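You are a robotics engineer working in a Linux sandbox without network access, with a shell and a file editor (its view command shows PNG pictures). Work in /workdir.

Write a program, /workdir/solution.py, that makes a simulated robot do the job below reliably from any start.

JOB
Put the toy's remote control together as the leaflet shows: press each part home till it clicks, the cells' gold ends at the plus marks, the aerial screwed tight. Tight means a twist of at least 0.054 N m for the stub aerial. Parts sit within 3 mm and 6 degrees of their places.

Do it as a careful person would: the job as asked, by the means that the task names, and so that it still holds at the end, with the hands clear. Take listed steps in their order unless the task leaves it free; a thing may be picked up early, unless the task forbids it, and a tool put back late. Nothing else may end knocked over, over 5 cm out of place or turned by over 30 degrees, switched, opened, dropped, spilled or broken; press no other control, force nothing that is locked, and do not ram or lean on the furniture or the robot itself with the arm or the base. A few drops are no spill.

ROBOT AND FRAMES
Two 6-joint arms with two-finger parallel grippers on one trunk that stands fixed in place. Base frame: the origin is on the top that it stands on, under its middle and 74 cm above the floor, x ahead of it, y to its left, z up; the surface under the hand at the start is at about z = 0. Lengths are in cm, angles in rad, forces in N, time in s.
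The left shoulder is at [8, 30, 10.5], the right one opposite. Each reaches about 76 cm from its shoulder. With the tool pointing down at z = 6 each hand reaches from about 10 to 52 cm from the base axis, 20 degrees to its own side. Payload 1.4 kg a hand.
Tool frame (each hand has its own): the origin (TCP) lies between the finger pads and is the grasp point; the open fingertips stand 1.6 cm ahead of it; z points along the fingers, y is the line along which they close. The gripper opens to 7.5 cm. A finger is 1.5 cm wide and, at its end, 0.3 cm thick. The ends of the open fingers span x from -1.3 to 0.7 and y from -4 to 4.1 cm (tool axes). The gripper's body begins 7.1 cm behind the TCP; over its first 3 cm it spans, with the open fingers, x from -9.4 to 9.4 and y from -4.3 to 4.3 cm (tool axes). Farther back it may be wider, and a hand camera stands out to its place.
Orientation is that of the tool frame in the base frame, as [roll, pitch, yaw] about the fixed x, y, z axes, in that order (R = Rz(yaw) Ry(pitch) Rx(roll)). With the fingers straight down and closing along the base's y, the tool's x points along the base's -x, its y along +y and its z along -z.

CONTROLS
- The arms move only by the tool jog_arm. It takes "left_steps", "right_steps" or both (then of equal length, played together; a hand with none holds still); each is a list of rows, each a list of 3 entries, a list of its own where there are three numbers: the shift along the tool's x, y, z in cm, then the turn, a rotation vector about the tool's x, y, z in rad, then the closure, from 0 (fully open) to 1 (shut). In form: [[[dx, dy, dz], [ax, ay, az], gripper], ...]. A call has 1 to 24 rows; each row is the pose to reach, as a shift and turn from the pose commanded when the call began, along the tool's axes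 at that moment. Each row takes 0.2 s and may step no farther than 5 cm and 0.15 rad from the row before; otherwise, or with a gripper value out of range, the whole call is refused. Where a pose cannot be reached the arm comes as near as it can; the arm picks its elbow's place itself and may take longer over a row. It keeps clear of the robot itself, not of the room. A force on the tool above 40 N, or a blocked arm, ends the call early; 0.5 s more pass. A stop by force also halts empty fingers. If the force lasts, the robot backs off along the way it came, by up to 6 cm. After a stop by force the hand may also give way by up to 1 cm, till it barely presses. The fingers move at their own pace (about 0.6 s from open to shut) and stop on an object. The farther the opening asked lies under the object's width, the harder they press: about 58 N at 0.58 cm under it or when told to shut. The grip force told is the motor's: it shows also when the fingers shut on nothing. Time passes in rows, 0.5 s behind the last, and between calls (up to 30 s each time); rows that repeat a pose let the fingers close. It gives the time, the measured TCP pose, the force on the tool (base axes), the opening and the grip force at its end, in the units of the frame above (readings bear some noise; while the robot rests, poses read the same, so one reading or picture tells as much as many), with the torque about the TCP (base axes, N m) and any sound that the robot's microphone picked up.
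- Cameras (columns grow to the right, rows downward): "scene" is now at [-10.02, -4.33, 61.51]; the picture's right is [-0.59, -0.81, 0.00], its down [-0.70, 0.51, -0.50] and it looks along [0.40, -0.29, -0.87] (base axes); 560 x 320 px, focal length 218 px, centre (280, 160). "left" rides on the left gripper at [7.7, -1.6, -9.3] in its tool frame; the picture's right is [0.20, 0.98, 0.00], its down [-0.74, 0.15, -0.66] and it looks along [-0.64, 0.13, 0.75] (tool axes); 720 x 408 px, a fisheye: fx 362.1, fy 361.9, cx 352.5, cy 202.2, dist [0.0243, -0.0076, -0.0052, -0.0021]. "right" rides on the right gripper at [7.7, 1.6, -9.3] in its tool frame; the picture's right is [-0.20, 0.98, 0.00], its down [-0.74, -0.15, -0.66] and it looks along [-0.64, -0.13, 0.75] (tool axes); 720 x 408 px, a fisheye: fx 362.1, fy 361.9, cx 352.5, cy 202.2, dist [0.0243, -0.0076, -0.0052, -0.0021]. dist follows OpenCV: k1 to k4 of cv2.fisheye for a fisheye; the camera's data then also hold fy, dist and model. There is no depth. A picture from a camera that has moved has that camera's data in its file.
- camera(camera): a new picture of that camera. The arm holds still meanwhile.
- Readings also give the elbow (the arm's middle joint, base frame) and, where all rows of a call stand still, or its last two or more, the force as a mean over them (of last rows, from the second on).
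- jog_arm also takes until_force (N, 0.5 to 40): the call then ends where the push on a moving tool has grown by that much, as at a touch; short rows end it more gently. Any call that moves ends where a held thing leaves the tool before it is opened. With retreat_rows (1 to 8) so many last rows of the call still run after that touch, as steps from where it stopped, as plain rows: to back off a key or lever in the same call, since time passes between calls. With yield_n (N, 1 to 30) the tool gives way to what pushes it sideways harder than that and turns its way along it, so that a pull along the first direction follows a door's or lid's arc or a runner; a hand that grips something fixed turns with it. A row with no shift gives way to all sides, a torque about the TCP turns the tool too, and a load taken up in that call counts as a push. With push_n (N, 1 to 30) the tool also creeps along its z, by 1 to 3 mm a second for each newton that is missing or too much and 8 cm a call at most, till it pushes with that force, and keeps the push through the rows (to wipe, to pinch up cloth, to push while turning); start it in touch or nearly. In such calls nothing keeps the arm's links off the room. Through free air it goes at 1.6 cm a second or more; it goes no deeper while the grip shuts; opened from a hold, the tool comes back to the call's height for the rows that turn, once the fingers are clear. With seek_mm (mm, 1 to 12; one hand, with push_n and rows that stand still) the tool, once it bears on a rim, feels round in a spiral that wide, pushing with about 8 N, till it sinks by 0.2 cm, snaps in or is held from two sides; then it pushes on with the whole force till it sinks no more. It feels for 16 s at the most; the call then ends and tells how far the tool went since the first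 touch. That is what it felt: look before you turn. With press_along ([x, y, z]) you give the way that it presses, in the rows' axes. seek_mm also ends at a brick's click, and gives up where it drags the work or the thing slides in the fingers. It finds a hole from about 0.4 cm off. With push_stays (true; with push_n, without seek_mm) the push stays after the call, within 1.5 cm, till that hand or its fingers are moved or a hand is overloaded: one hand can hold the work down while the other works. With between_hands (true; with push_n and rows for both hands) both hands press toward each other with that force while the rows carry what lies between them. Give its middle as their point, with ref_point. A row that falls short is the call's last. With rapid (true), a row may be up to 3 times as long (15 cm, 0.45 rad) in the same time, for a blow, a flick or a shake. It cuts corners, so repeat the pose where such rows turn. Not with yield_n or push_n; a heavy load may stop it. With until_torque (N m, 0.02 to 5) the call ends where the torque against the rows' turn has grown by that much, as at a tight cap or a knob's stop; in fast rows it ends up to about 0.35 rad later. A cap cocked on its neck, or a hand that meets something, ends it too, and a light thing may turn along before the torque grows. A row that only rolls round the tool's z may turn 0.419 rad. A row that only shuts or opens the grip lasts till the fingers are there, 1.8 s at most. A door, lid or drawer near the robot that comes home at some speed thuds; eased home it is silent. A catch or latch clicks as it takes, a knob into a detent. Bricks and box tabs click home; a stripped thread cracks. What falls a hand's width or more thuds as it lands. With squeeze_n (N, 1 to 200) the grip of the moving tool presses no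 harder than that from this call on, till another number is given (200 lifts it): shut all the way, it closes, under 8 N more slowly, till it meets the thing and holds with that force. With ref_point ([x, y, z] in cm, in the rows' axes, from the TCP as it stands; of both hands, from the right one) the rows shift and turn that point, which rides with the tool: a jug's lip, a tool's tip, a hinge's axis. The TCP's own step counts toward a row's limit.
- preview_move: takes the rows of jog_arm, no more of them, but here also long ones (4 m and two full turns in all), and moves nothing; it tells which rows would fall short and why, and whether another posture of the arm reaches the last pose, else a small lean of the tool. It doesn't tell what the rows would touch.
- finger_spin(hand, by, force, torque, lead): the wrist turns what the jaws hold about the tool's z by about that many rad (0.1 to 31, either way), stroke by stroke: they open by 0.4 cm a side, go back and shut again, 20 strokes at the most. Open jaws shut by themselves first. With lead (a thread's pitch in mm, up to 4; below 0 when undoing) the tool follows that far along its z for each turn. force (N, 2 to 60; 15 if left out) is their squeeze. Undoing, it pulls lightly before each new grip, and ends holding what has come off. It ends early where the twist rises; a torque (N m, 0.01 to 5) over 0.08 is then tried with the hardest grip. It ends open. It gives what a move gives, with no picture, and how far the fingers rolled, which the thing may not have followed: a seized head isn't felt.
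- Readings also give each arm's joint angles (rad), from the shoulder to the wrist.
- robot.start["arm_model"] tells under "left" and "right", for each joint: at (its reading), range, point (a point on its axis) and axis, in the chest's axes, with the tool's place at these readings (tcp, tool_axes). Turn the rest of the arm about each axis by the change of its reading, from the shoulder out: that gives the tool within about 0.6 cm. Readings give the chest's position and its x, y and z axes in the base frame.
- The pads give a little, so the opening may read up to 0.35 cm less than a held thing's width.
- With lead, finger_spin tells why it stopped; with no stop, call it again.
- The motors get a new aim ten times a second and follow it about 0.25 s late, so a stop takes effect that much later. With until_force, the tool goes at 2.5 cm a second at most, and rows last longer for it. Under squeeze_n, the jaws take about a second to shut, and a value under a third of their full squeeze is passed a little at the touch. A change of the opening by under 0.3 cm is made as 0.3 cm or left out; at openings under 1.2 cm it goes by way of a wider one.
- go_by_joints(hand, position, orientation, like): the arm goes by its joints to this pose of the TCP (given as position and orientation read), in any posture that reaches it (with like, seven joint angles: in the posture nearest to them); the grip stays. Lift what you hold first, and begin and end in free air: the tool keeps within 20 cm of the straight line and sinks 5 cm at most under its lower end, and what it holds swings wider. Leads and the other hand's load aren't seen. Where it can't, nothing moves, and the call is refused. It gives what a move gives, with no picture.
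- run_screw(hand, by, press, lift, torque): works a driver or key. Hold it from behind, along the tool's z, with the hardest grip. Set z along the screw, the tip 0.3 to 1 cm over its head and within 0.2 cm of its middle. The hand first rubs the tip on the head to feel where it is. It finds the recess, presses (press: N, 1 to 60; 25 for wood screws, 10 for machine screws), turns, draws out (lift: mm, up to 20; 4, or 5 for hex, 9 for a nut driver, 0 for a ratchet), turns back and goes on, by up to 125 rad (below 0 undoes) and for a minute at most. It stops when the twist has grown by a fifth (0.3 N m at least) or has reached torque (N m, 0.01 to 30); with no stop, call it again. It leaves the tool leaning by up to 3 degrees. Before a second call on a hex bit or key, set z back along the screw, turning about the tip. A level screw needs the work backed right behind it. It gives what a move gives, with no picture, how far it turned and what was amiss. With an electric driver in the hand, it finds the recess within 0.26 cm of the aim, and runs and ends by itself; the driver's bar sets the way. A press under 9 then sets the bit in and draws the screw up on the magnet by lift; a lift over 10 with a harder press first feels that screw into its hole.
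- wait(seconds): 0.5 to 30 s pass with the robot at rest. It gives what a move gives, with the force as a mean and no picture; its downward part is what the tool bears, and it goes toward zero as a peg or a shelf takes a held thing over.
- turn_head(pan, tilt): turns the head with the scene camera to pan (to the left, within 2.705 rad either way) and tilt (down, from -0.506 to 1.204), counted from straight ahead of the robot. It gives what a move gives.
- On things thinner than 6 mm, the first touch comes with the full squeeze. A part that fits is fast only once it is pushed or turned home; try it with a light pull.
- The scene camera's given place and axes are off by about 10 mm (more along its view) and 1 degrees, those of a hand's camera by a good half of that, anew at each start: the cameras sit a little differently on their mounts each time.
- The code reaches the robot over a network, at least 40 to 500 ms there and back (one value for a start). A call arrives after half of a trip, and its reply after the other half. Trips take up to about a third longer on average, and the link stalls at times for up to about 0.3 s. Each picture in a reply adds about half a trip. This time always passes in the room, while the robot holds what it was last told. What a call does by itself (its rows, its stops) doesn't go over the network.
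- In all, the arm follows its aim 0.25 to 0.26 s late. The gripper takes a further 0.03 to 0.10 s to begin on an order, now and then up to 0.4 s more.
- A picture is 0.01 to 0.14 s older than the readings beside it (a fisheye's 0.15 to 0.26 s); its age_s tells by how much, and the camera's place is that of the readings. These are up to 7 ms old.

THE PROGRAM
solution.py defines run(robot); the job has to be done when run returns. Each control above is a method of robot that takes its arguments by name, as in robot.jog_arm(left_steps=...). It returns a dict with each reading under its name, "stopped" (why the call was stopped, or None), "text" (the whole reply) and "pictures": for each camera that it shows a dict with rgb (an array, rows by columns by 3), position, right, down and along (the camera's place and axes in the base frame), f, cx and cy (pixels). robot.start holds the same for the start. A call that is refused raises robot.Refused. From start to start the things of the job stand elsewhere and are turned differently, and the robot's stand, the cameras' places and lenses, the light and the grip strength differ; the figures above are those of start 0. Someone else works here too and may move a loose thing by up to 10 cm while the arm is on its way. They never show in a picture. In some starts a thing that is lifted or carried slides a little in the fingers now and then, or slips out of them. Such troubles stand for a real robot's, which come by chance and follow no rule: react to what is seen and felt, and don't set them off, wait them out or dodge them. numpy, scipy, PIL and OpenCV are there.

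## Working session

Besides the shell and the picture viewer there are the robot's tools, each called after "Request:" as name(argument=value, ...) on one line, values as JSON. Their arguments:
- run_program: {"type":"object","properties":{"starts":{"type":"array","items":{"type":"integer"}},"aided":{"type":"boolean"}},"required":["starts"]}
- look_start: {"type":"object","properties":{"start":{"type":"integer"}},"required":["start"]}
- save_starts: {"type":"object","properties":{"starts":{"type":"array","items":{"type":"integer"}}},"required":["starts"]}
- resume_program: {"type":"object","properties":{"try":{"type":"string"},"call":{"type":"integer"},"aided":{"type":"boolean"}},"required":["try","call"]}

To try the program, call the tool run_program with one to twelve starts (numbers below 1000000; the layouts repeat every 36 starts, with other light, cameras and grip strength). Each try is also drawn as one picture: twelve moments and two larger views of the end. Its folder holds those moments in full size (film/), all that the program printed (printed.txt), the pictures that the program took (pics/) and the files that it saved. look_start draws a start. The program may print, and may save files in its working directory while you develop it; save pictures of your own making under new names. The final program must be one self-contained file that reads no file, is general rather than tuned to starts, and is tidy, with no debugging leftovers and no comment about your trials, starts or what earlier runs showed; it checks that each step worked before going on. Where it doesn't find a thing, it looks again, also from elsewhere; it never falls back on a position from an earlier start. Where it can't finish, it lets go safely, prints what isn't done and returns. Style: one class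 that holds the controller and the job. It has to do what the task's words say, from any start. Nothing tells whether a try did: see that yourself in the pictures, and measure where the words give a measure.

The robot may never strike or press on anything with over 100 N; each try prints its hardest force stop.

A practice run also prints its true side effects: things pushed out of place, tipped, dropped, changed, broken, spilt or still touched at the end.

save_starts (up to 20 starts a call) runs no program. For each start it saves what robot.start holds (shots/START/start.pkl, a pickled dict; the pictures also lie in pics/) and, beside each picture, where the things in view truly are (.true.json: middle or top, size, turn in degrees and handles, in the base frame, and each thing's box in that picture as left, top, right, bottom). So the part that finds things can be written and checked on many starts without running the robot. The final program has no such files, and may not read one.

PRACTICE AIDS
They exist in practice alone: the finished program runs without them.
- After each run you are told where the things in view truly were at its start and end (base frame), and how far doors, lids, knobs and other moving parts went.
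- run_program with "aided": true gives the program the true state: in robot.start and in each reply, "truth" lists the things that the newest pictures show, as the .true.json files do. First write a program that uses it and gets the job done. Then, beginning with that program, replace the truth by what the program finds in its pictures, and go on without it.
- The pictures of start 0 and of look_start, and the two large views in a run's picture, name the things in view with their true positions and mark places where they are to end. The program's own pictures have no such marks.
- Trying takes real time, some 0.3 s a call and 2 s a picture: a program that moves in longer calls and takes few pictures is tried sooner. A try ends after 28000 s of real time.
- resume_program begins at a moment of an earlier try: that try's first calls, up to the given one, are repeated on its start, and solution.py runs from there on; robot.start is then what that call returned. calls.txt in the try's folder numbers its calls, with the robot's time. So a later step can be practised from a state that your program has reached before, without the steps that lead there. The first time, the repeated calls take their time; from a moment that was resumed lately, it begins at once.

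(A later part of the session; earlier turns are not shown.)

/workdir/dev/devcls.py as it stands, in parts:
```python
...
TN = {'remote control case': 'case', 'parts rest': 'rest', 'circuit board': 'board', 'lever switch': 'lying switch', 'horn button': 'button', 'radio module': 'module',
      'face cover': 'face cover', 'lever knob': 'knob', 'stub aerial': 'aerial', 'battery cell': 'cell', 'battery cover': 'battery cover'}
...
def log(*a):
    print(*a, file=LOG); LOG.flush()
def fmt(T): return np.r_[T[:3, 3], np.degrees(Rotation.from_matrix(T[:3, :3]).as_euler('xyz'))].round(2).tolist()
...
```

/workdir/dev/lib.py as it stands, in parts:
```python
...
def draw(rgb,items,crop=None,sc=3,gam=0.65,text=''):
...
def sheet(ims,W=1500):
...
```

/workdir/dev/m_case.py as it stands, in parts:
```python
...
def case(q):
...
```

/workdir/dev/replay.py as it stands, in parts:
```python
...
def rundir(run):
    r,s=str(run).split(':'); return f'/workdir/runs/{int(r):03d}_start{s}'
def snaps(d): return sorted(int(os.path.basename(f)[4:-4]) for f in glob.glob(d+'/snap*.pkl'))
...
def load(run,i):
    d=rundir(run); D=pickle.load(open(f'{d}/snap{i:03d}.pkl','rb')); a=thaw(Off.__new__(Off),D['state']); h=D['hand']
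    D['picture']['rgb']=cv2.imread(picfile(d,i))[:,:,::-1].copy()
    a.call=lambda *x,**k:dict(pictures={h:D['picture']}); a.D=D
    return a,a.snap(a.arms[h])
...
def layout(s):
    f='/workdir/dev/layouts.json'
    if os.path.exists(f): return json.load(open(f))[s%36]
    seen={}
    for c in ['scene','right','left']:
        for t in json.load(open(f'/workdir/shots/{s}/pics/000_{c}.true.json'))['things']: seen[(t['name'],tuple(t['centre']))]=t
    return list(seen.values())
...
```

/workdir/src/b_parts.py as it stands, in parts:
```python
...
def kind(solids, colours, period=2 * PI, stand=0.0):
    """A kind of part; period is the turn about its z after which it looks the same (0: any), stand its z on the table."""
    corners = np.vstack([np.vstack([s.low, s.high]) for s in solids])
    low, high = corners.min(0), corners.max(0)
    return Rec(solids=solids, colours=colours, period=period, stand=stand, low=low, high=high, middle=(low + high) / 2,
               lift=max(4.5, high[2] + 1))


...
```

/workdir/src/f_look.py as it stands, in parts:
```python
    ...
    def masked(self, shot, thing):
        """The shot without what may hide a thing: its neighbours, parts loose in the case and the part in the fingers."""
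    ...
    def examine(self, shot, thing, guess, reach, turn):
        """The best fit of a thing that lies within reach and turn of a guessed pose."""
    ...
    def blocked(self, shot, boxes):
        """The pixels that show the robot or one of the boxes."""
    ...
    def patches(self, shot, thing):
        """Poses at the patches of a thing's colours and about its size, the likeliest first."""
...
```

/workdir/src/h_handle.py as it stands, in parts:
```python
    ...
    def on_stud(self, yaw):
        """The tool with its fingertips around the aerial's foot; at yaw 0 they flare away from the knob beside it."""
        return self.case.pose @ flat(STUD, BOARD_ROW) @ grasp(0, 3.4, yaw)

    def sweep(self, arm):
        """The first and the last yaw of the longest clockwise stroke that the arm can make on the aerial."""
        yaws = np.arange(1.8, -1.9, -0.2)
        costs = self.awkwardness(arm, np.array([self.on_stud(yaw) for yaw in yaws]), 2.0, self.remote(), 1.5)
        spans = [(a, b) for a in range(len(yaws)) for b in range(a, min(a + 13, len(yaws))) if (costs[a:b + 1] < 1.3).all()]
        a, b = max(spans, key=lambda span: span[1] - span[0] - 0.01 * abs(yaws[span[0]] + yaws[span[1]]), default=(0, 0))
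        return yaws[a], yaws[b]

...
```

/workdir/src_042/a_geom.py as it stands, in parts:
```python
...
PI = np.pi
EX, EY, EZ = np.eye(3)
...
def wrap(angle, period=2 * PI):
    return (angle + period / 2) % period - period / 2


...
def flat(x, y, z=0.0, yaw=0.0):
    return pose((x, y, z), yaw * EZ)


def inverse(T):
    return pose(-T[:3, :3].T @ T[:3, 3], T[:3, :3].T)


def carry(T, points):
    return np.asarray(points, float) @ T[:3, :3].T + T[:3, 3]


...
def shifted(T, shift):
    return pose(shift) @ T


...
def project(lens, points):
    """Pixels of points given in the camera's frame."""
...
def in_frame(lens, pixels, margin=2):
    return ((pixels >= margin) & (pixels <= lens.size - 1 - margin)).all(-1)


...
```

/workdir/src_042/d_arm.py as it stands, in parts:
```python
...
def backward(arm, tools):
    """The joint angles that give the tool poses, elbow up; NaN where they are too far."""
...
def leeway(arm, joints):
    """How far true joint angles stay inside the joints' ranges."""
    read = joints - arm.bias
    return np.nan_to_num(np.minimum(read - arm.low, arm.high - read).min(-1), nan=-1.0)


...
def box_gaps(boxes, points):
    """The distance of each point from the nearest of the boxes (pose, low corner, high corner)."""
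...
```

```bash
cd /workdir; cat dev/t_loc.py; cat dev/edges.py | head -30; grep -n "knob\|cell" runs/045_start130/log.txt | head -24 | cut -c1-130;  grep -n "cell" runs/045_start126/log.txt | head -12 | cut -c1-130
```

```text
# t_loc.py run name : re-run locate on all snaps in which the log has a loc line for name
exec(open('/workdir/dev/replay.py').read())
import re
R=[]
for d in sorted(glob.glob(f'/workdir/runs/{int(sys.argv[1]):03d}_start*')):
    run=f'{sys.argv[1]}:{d.split("start")[1]}'; done=set()
    for l in open(d+'/log.txt'):
        m=re.match(rf' loc (\d+) . {sys.argv[2]} (None|q([\d.]+) s([-\d.]+) n\d+ (\[.*?\]))',l)
        if not m or m.group(1) in done or len(done)>=int(sys.argv[3]): continue
        done.add(m.group(1)); a,shot=load(run,int(m.group(1)))
        c=[t for t in a.things if t.name==sys.argv[2] and t.pose is not None and t.holder is None and t.seated is None]
        if not c: continue
        for t in a.things: vars(t).setdefault('trust',1.0)
        ref=eval(m.group(5))[:2] if m.group(5) else a.tool(shot.arm)[:2,3]
        t=min(c,key=lambda t:np.linalg.norm(t.pose[:2,3]-ref))
        if np.linalg.norm(t.pose[:2,3]-ref)>(3 if m.group(5) else 12): continue
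        r=a.locate(shot,t,anywhere=True)
        old=(float(m.group(3)),float(m.group(4))) if m.group(5) else None
        if r is None or old is None or 'WRONG' in l: print(run,m.group(1),old,'WRONG' in l,None if r is None else (round(r.quality,2),round(r.score,2)))
        else: R.append((*old,r.quality,r.score,np.linalg.norm(t.pose[:2,3]-ref),abs(wrap(np.degrees(yaw_of(t.pose))-eval(m.group(5))[5],90))))
print(len(R)); print(np.percentile(R,[1,5,20,50,95,100],axis=0).round(2))
# edges.py scale name RUN:START:ids : green = edge found, red = not, of a fresh fit
exec(open('/workdir/dev/replay.py').read())
sc=float(sys.argv[1]); name=sys.argv[2]; ims=[]
for spec in sys.argv[3:]:
  run_,ids=spec.rsplit(':',1)
  for i in ids.split(','):
    a,shot=load(run_,int(i)); th=min([t for t in a.things if t.name==name and t.pose is not None],key=lambda t:np.linalg.norm(t.pose[:3,3]-a.tool(shot.arm)[:3,3]))
    v=a.masked(shot,th); r=a.examine(v,th,th.pose,1.5,.2)
    e=visible_edges(v,a.solids(th),r.pose,[],np.linalg.norm(r.pose[:3,3])*2.5/362); sh,su=match(v,e,1.5); ok=(abs(sh)<1)&(su>.25)
    im=a.D['picture']['rgb'][:,:,::-1].copy(); im[v.hidden]=im[v.hidden]*0.6; im=cv2.resize(im,None,fx=sc,fy=sc)
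    for p,o,c in zip(e.pixels,ok,e.contrast):
        if c: cv2.circle(im,tuple(((p+.5)*sc).astype(int).tolist()),1,(0,255,0) if o else (0,0,255),-1)
    cv2.putText(im,f'{run_}:{i} q{r.quality:.2f} s{r.score:.2f} n{r.count}',(4,int(400*sc)),0,.5,(255,255,255)); ims.append(im)
cv2.imwrite('/workdir/pics/m.png',sheet(ims,1560))
34: loc 47 r cell q0.87 s0.50 n74 [9.14, 9.67, 0.34, -0.12, 0.46, 57.74] e1.5 0.5s
36: loc 47 r knob q0.88 s0.52 n50 [37.43, -32.89, -0.07, -0.12, 0.01, 38.98] e1.8 0.4s
43: loc 49 l cell q0.92 s0.51 n90 [20.21, 8.14, 0.22, -0.0, -0.39, -18.04] e1.0 0.5s
47: loc 51 r cell None 0.1s
48: loc 51 r cell q0.64 s0.38 n38 [20.33, 9.11, 0.82, -0.15, -2.75, -10.14] e1.0 0.1s
53: loc 54 r knob q0.89 s0.51 n58 [37.79, -33.05, -0.08, -0.18, -0.2, 10.26] e1.5 0.1s
67: loc 58 r knob q0.89 s0.53 n55 [37.5, -32.96, -0.07, -0.21, 0.0, 17.69] e1.7 0.2s
68: loc 58 r cell q0.81 s0.64 n65 [19.98, 9.36, 0.4, -0.02, -0.52, -9.62] e1.4 0.2s
79: loc 64 l cell q0.87 s0.70 n83 [9.58, 8.4, 0.37, -0.0, -0.05, 58.54] e0.8 0.2s
80: loc 64 l cell q0.94 s0.79 n80 [20.64, 8.01, 0.46, 0.05, -4.37, -15.78] e0.7 0.1s
85: loc 66 r cell q0.69 s0.67 n56 [19.79, 9.36, 0.47, 0.01, -0.94, -6.45] e1.6 0.2s
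93: loc 68 r knob q0.90 s0.61 n68 [37.87, -33.19, -0.17, 0.05, -0.35, 16.07] e1.4 0.2s
99: loc 72 l cell q0.88 s0.65 n89 [9.44, 8.57, 0.47, -0.0, 0.11, 58.05] e0.9 0.2s
100: loc 72 l cell q0.78 s0.72 n71 [20.26, 8.26, 0.77, 0.05, -1.81, -16.21] e0.9 0.2s
106: loc 74 r knob q0.87 s0.37 n48 [37.64, -33.12, -0.08, -0.17, -0.07, 17.46] e1.6 0.2s
112: loc 76 l cell q0.86 s0.70 n105 [9.58, 8.41, 0.48, 0.01, 1.11, 57.52] e0.8 0.2s
113: loc 76 l cell q0.73 s0.71 n70 [20.07, 8.49, 0.96, 0.04, -2.48, -16.41] e1.0 0.2s
114: loc 76 l knob q0.48 s0.68 n29 [7.02, 21.07, 0.12, 0.07, -0.16, 36.92] e57.0 WRONG 0.3s
115: loc 78 l knob None 0.4s
116: loc 81 r knob None 0.3s
120: loc 84 r knob q0.88 s0.49 n47 [37.69, -33.18, -0.08, -0.04, 0.15, 92.48] e1.6 0.2s
127: loc 91 r knob q0.89 s0.53 n54 [37.93, -32.88, -0.05, 0.23, 0.1, 163.97] e1.3 0.2s
134: loc 95 r knob q0.89 s0.58 n52 [37.65, -32.78, -0.07, 0.12, 0.14, 173.34] e1.6 0.2s
141: loc 107 r knob q0.90 s0.55 n65 [37.76, -33.0, -0.13, -0.22, 0.14, 168.9] e1.5 0.2s
26: loc 36 r cell q0.82 s0.52 n49 [43.08, 9.29, 0.6, -0.07, -0.57, -107.06] e1.6 1.0s
29: loc 38 l cell q0.82 s0.50 n62 [43.09, 8.98, 0.4, -0.01, -0.31, -107.0] e1.3 0.1s
43: loc 44 l cell q0.95 s0.59 n92 [43.19, 9.07, 0.26, -0.06, -0.41, -107.02] e1.4 0.1s
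48: loc 46 r cell q0.78 s0.60 n54 [42.95, 9.1, 0.35, 0.0, -0.81, -108.13] e1.4 0.1s
57: loc 50 r cell q0.82 s0.61 n56 [43.19, 9.82, 0.41, -0.07, -0.96, -106.83] e2.1 0.1s
67: loc 52 r cell q0.80 s0.44 n41 [42.69, 8.04, 0.46, 0.0, -0.85, -107.18] e0.6 0.6s
70: loc 54 l cell None 0.1s
83: loc 58 r cell None 0.1s
86: loc 58 r cell q0.79 s0.44 n28 [42.41, 8.56, 0.59, 0.0, -0.63, -107.92] e1.2 0.2s
100: loc 64 l cell None 0.2s
101: loc 66 l cell None 0.3s
102: loc 69 r cell None 0.5s
```

```bash
cd /workdir; export OMP_NUM_THREADS=1; cat > dev/t_miss.py <<'E'
# t_miss.py run:start name x y lastsnap : why a thing at (x,y) was not found
exec(open('/workdir/dev/replay.py').read())
run_,name=sys.argv[1:3]; P=np.array([float(sys.argv[3]),float(sys.argv[4]),.5]); ims=[]
for i in [i for i in snaps(rundir(run_)) if i<=int(sys.argv[5])]:
    a,shot=load(run_,i); p=carry(inverse(shot.camera),P); px=project(shot.lens,p)
    if not(p[2]>0 and in_frame(shot.lens,px,5)) or np.linalg.norm(p)>48 or shot.hidden[int(px[1]),int(px[0])]: continue
    t=[t for t in a.things if t.name==name][-1]; t.pose=None; t.trust=0
    v=a.masked(shot,t); b=a.blocked(shot,a.room[:2]); G=a.patches(v,t)
    r=a.examine(v,t,flat(*P[:2],t.kind.stand),3,PI)
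    print(i,shot.arm.hand,'dist',round(np.linalg.norm(p)),'blocked',b[int(px[1]),int(px[0])],'patches',[g[:2,3].round(0).tolist() for g in G[:5]],'exam',round(r.quality,2),round(r.score,2),r.count)
    im=a.D['picture']['rgb'].copy(); im[b]=im[b]*.6+(60,0,0); x,y=px.astype(int); ims.append(draw(im,[px[None]],[max(0,x-50),max(0,y-40),x+50,y+40],2,text=i))
cv2.imwrite('/workdir/pics/m.png',sheet(ims,1400))
E
python dev/t_miss.py 45:130 knob 10.8 -35.8 122
```

```text
20 right dist 33 blocked False patches [] exam 0.73 0.65 57
40 right dist 37 blocked False patches [[37.0, -32.0]] exam 0.88 0.62 54
54 right dist 34 blocked False patches [[2.0, -43.0], [38.0, -33.0], [-7.0, -47.0], [2.0, -24.0]] exam 0.78 0.61 54
91 right dist 34 blocked False patches [[2.0, -43.0], [38.0, -33.0], [-7.0, -48.0]] exam 0.82 0.62 58
113 right dist 25 blocked False patches [[13.0, -14.0]] exam 0.92 0.6 86
```

View /workdir/pics/m.png

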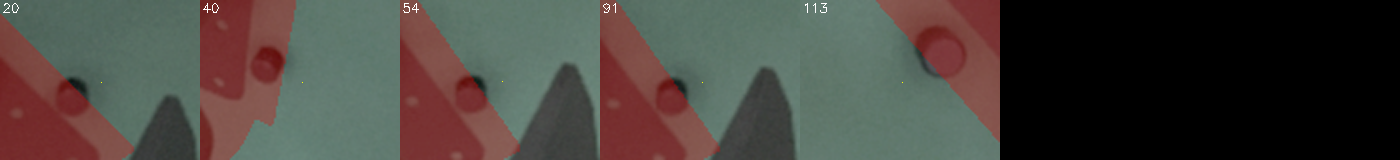

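```bash
cd /workdir; export OMP_NUM_THREADS=1; cat > /tmp/t.py <<'E'
exec(open('/workdir/dev/replay.py').read())
d=rundir('45:122'); a,shot=load('45:122',[i for i in snaps(d) if i>767][0])
print(fmt(a.case.pose))
for arm in a.arms.values():
    sw=a.sweep(arm); print(arm.hand,arm.points[0],sw)
    for yaw in (sw[0],np.mean(sw),sw[1]):
        for h in (0,4,8.5):
            q=backward(arm,shifted(a.on_stud(yaw),h*EZ)); print('  ',round(yaw,1),h,q.round(2),leeway(arm,q).round(2))
print(arm.low,arm.high)
E
python /tmp/t.py; sed -n '/c759/,$p' runs/045_start122/log.txt | head -20 | cut -c1-150
```

```text
[20.39, 1.97, 0.05, 0.31, -0.15, 59.57]
left [ 5.99 30.    6.41] (np.float64(0.2000000000000004), np.float64(-1.7999999999999992))
   0.2 0 [-0.76 -0.02  2.15  1.02  1.57 -2.  ] 0.1
   0.2 4 [-0.76 -0.06  2.02  1.19  1.57 -2.  ] 0.1
   0.2 8.5 [-0.76 -0.07  1.85  1.37  1.57 -2.  ] 0.1
   -0.8 0 [-0.77  0.14  1.98  1.03  1.57 -1.01] 0.48
   -0.8 4 [-0.77  0.1   1.85  1.19  1.57 -1.01] 0.32
   -0.8 8.5 [-0.77  0.09  1.69  1.37  1.57 -1.01] 0.14
   -1.8 0 [-0.89  0.22  1.88  1.05  1.57 -0.13] 0.46
   -1.8 4 [-0.89  0.19  1.76  1.2   1.57 -0.13] 0.3
   -1.8 8.5 [-0.89  0.18  1.59  1.38  1.57 -0.13] 0.13
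right [  5.99 -30.     6.41] (np.float64(1.2000000000000002), np.float64(-1.199999999999999))
   1.2 0 [ 1.24  0.7   1.17  1.26  1.57 -1.  ] 0.34
   1.2 4 [ 1.24  0.7   1.01  1.43  1.57 -1.  ] 0.18
   1.2 8.5 [ 1.24  0.76  0.72  1.65  1.57 -1.  ] -0.05
   0.0 0 [1.14 0.81 0.98 1.34 1.57 0.1 ] 0.26
   0.0 4 [1.14 0.84 0.78 1.52 1.57 0.1 ] 0.08
   0.0 8.5 [1.14  nan  nan  nan 1.57 0.1 ] -1.0
   -1.2 0 [1.06 0.66 1.24 1.24 1.57 1.22] 0.37
   -1.2 4 [1.06 0.66 1.09 1.39 1.57 1.22] 0.21
   -1.2 8.5 [1.06 0.7  0.83 1.6  1.57 1.22] -0.0
[-2.58 -1.54  0.03 -1.54  0.03 -2.06] [3.02 2.06 3.05 1.54 3.11 2.06]
   TROUBLE c759 jog_arm was refused: the rows must be a list of 1 to 24 entries
      at call:925 < call:2092 < jog:934 < jog:2164 < bear:1421 < run_down:1690 < tighten:1986 < fit_part:2003
 loc 766 l case q0.80 s0.71 n1230 [20.39, 1.97, 0.05, 0.31, -0.15, 59.57] e0.7 0.6s
   TROUBLE c767 a pose is out of reach
      at travel:1040 < tighten:1982 < fit_part:2003
 loc 770 l case q0.80 s0.69 n1255 [20.44, 1.98, 0.04, 0.24, -0.08, 59.56] e0.6 0.3s
   TROUBLE c771 a pose is out of reach
      at travel:1040 < tighten:1982 < fit_part:2003
 loc 775 l case q0.80 s0.71 n1258 [20.45, 1.95, 0.05, 0.24, -0.0, 59.51] e0.6 0.3s
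   TROUBLE c776 a pose is out of reach
      at travel:1040 < tighten:1982 < fit_part:2003
 loc 779 l case q0.79 s0.70 n1200 [20.51, 2.01, 0.04, 0.32, 0.01, 59.4] e0.6 0.3s
   TROUBLE c780 a pose is out of reach
      at travel:1040 < tighten:1982 < fit_part:2003
 loc 783 l case q0.79 s0.73 n1267 [20.64, 2.06, 0.03, 0.16, 0.02, 59.59] e0.4 0.3s
   TROUBLE c784 a pose is out of reach
      at travel:1040 < tighten:1982 < fit_part:2003
 loc 787 l case q0.79 s0.71 n1251 [20.63, 2.08, 0.02, 0.25, 0.02, 59.51] e0.4 0.3s
   TROUBLE c788 a pose is out of reach
      at travel:1040 < tighten:1982 < fit_part:2003
```

```bash
cd /workdir; python - <<'E'
import re,glob,collections
C=collections.defaultdict(list)
for f in sorted(glob.glob('runs/04[25]*/log.txt')):
    txt=open(f).read()
    for m in re.finditer(r'STEP (\d+) (.*?) CHECKPOINT.*?(?=\nSTEP|\nEND|\Z)',txt,re.S):
        b=m[0]; name=m[2]
        if name in('survey','settle_case'): continue
        taps=len(re.findall(r'TAP',b)); pushed='tips' in b; done='DONE' in b
        C[name].append(f"{f[14:17]}:{taps}{'P' if pushed else ''}{'' if done else '!'}")
for k,v in C.items(): print(k,' '.join(x if 'P' in x or '!' in x else x.split(':')[1] for x in v))
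E
```

```text
board 1 4 1 2 1 1 1 1 1 2 1 1 2 1 3 1 2 6 3 2 1
switch 3 1 1 3 1 5 111:0! 4 1 1 2 1 18 1 115:0! 2 1 1 3 1 8 5 1 1 2 1 1 4 1 1 3 1 4 2 1 128:1P! 1 1 1 1
button 1 1 1 2 1 1 1 1 1 5 1 3 1 1 1 1 3 3
module 3 2 1 1 1 1 2 1 1 2 1 1 1 1 3 3 1 3
face cover 1 1 1 2 113:26! 1 1 5 1 3 4 2 2 1 1 2 1 1
knob 3 3 5 7 2 5 112:0! 3 2 3 116:0! 1 1 4 2 1 5 3 3 7 4 4 3 4 1 1 9 4 1 1 3 131:1P 3
aerial 108:24! 109:14! 1 1 1 118:1! 1 1 1 122:1! 7 1 127:0! 129:12! 1
cell 1 1 1 1 117:1! 1 1 120:1P 120:1P! 121:1P 121:1P 124:1P 124:1P 125:1P 125:1P 131:1P 131:1P
battery cover 1 1 119:5! 121:8P 124:2P 125:2P 131:9P!
```

```bash
cd /workdir; export OMP_NUM_THREADS=1; cat > /tmp/t.py <<'E'
exec(open('/workdir/dev/replay.py').read())
out=[]
for s in range(36):
    L=layout(s); R=[t for t in L if 'rest' in t['name']][0]; T=flat(*R['centre'][:2],0,np.radians(R['yaw']))
    for t in L:
        if t['name'] in TN and TN[t['name']] not in ('rest',):
            g=box_gaps([(T,(-8,-6.2,-9),(8,6.2,9))],np.array([[*t['centre'][:2],0.]]))[0]
            if g<3.5 and TN[t['name']] not in('board','aerial'): out.append((round(g,1),s,TN[t['name']],t['centre'][2],t['foot_top_z'],t['tilt'],carry(inverse(T),t['centre'])[:2].round(1).tolist(),round(float(wrap(t['yaw']-R['yaw'],180)))))
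for o in sorted(out): print(*o)
E
python /tmp/t.py
```

```text
-5.0 15 cell 1.3 [0.5, 2.1] 6 [-2.9, -1.2] 0
-3.9 31 cell 1.3 [0.6, 2.0] 0 [2.6, -2.3] 85
-3.5 0 cell 1.3 [0.6, 2.0] 0 [2.0, -2.7] 61
-3.3 13 cell 1.3 [0.6, 2.0] 0 [1.7, -2.9] 67
-1.9 24 cell 1.3 [0.5, 2.1] 11 [0.4, -4.3] -5
-1.6 33 cell 1.3 [0.6, 2.0] 0 [1.5, -4.6] 68
-1.4 8 cell 1.3 [0.3, 2.3] 124 [-2.3, -4.8] -87
-0.4 14 cell 1.3 [0.5, 2.1] 11 [-7.6, -3.9] 5
-0.4 20 cell 1.3 [0.5, 2.1] 11 [2.9, -5.8] 87
-0.3 10 cell 1.3 [0.6, 2.0] 0 [-7.7, -3.0] 67
-0.2 26 cell 1.3 [0.6, 2.0] 0 [1.0, -6.0] 67
1.2 2 cell 1.1 [0.0, 2.2] 9 [-3.1, -7.4] -45
1.5 30 cell 1.1 [-0.2, 2.3] 16 [-5.7, -7.7] -74
2.0 12 cell 1.0 [-0.2, 2.2] 14 [-10.0, -1.7] -17
2.2 22 cell 1.0 [0.0, 2.0] 8 [0.5, -8.4] 76
2.5 35 cell 0.7 [0.0, 1.4] 0 [-1.8, 8.7] -64
3.1 24 knob 0.6 [0.0, 1.2] 0 [7.5, 9.3] -53
3.3 29 cell 0.7 [0.0, 1.4] 0 [-7.4, 9.5] 5
3.4 27 lying switch 1.0 [0.0, 2.0] 90 [11.4, 1.5] 75
```

```bash
cd /workdir; for s in 045_start121 045_start124 045_start125 045_start131 042_start110 042_start114 042_start119; do echo $s; awk '/^STEP 13/{p=1} p' runs/$s/log.txt | grep -A1 "TAP\| hold " | grep -v "^--\| loc " | sed 's/ F .*//' | paste - - | sed 's/  */ /g' | cut -c1-130 | awk '{a[NR]=$0} END{print a[1]; for(i=(NR>4?NR-2:2);i<=NR;i++) print a[i]}'; done
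```

```text
045_start121
 hold c1274 [-0.01, -0.13, -0.22] [-0.3, 0.0, -0.2]	 TAP c1288 0.0 -1.98 1.68 -0.39 0.54 179.72
 truth [([0.09, -1.65, 3.2], [2.5, 3.9], 1, 4)]	 TAP c1306 0.09 -1.94 2.34 0.23 -0.15 -179.34
 truth [([0.01, -1.84, 3.2], [2.4, 4.0], 1, 4)]	 TAP c1309 0.07 -2.03 1.61 -0.51 0.54 179.41
 truth [([-0.03, -1.93, 2.5], [1.7, 3.3], 0, 4)]	
045_start124
 hold c900 [0.09, 0.01, -0.01] [-0.3, -0.2, 0.0]	 TAP c913 -0.03 -1.99 1.83 0.25 0.17 -0.19
 truth [([-0.09, -1.96, 2.5], [1.8, 3.3], 0, 2)]	 TAP c916 0.04 -1.96 1.85 0.09 -0.24 0.13
 truth [([0.0, -1.94, 2.6], [1.9, 3.2], 0, 1)]	
045_start125
 hold c1017 [0.04, -0.02, 0.02] [0.2, 0.0, 0.2]	 TAP c1030 0.1 -1.98 1.93 -0.34 0.1 -179.94
 truth [([0.02, -1.94, 2.6], [1.9, 3.3], 0, 1)]	 TAP c1033 -0.07 -1.92 1.92 -0.25 -0.25 179.85
 truth [([-0.04, -1.86, 2.6], [1.8, 3.3], 0, 1)]	
045_start131
 hold c1604 [-0.0, 0.0, 0.01] [0.4, -0.1, -0.1]	 TAP c1618 0.06 -1.84 2.35 0.51 -0.13 0.32
 truth [([-0.17, -1.79, 3.2], [2.4, 3.9], 0, 5)]	 TAP c1639 -0.02 -1.94 2.27 -0.16 -0.48 -0.05
 truth [([-0.22, -1.88, 3.2], [2.4, 3.9], 0, 5)]	 TAP c1642 -0.03 -2.04 1.65 0.19 -0.04 0.05
 truth [([-0.26, -1.98, 2.6], [1.7, 3.4], 0, 5)]	
042_start110
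 hold c1034 [-0.02, 0.04, -0.03] [0.1, -0.1, 0.0]	 TAP c1048 0.02 -1.92 1.88 0.91 -0.1 -0.21
 truth [([0.02, -1.99, 2.4], [1.7, 3.1], 0, 1)]	
042_start114
 hold c1128 [0.05, -0.06, 0.18] [-0.3, 0.2, 0.2]	 TAP c1143 -0.04 -1.94 2.24 0.17 0.39 -179.97
 truth [([-0.08, -1.84, 2.9], [2.3, 3.6], 0, 1)]	
042_start119
 hold c1122 [-0.04, 0.02, -0.12] [0.2, 0.1, -0.0]	 TAP c1134 0.07 -1.89 1.72 -0.07 0.6 0.12
 truth [([-0.02, -2.01, 2.4], [1.7, 3.1], -180, 1)]	 TAP c1143 -0.06 -1.81 2.6 -0.04 -0.26 -0.11
 truth [([-0.14, -1.82, 3.3], [2.6, 3.9], -180, 1)]	 TAP c1146 -0.07 -1.87 2.58 0.48 -0.31 0.01
 truth [([-0.14, -1.82, 3.2], [2.6, 3.9], -180, 1)]	
```

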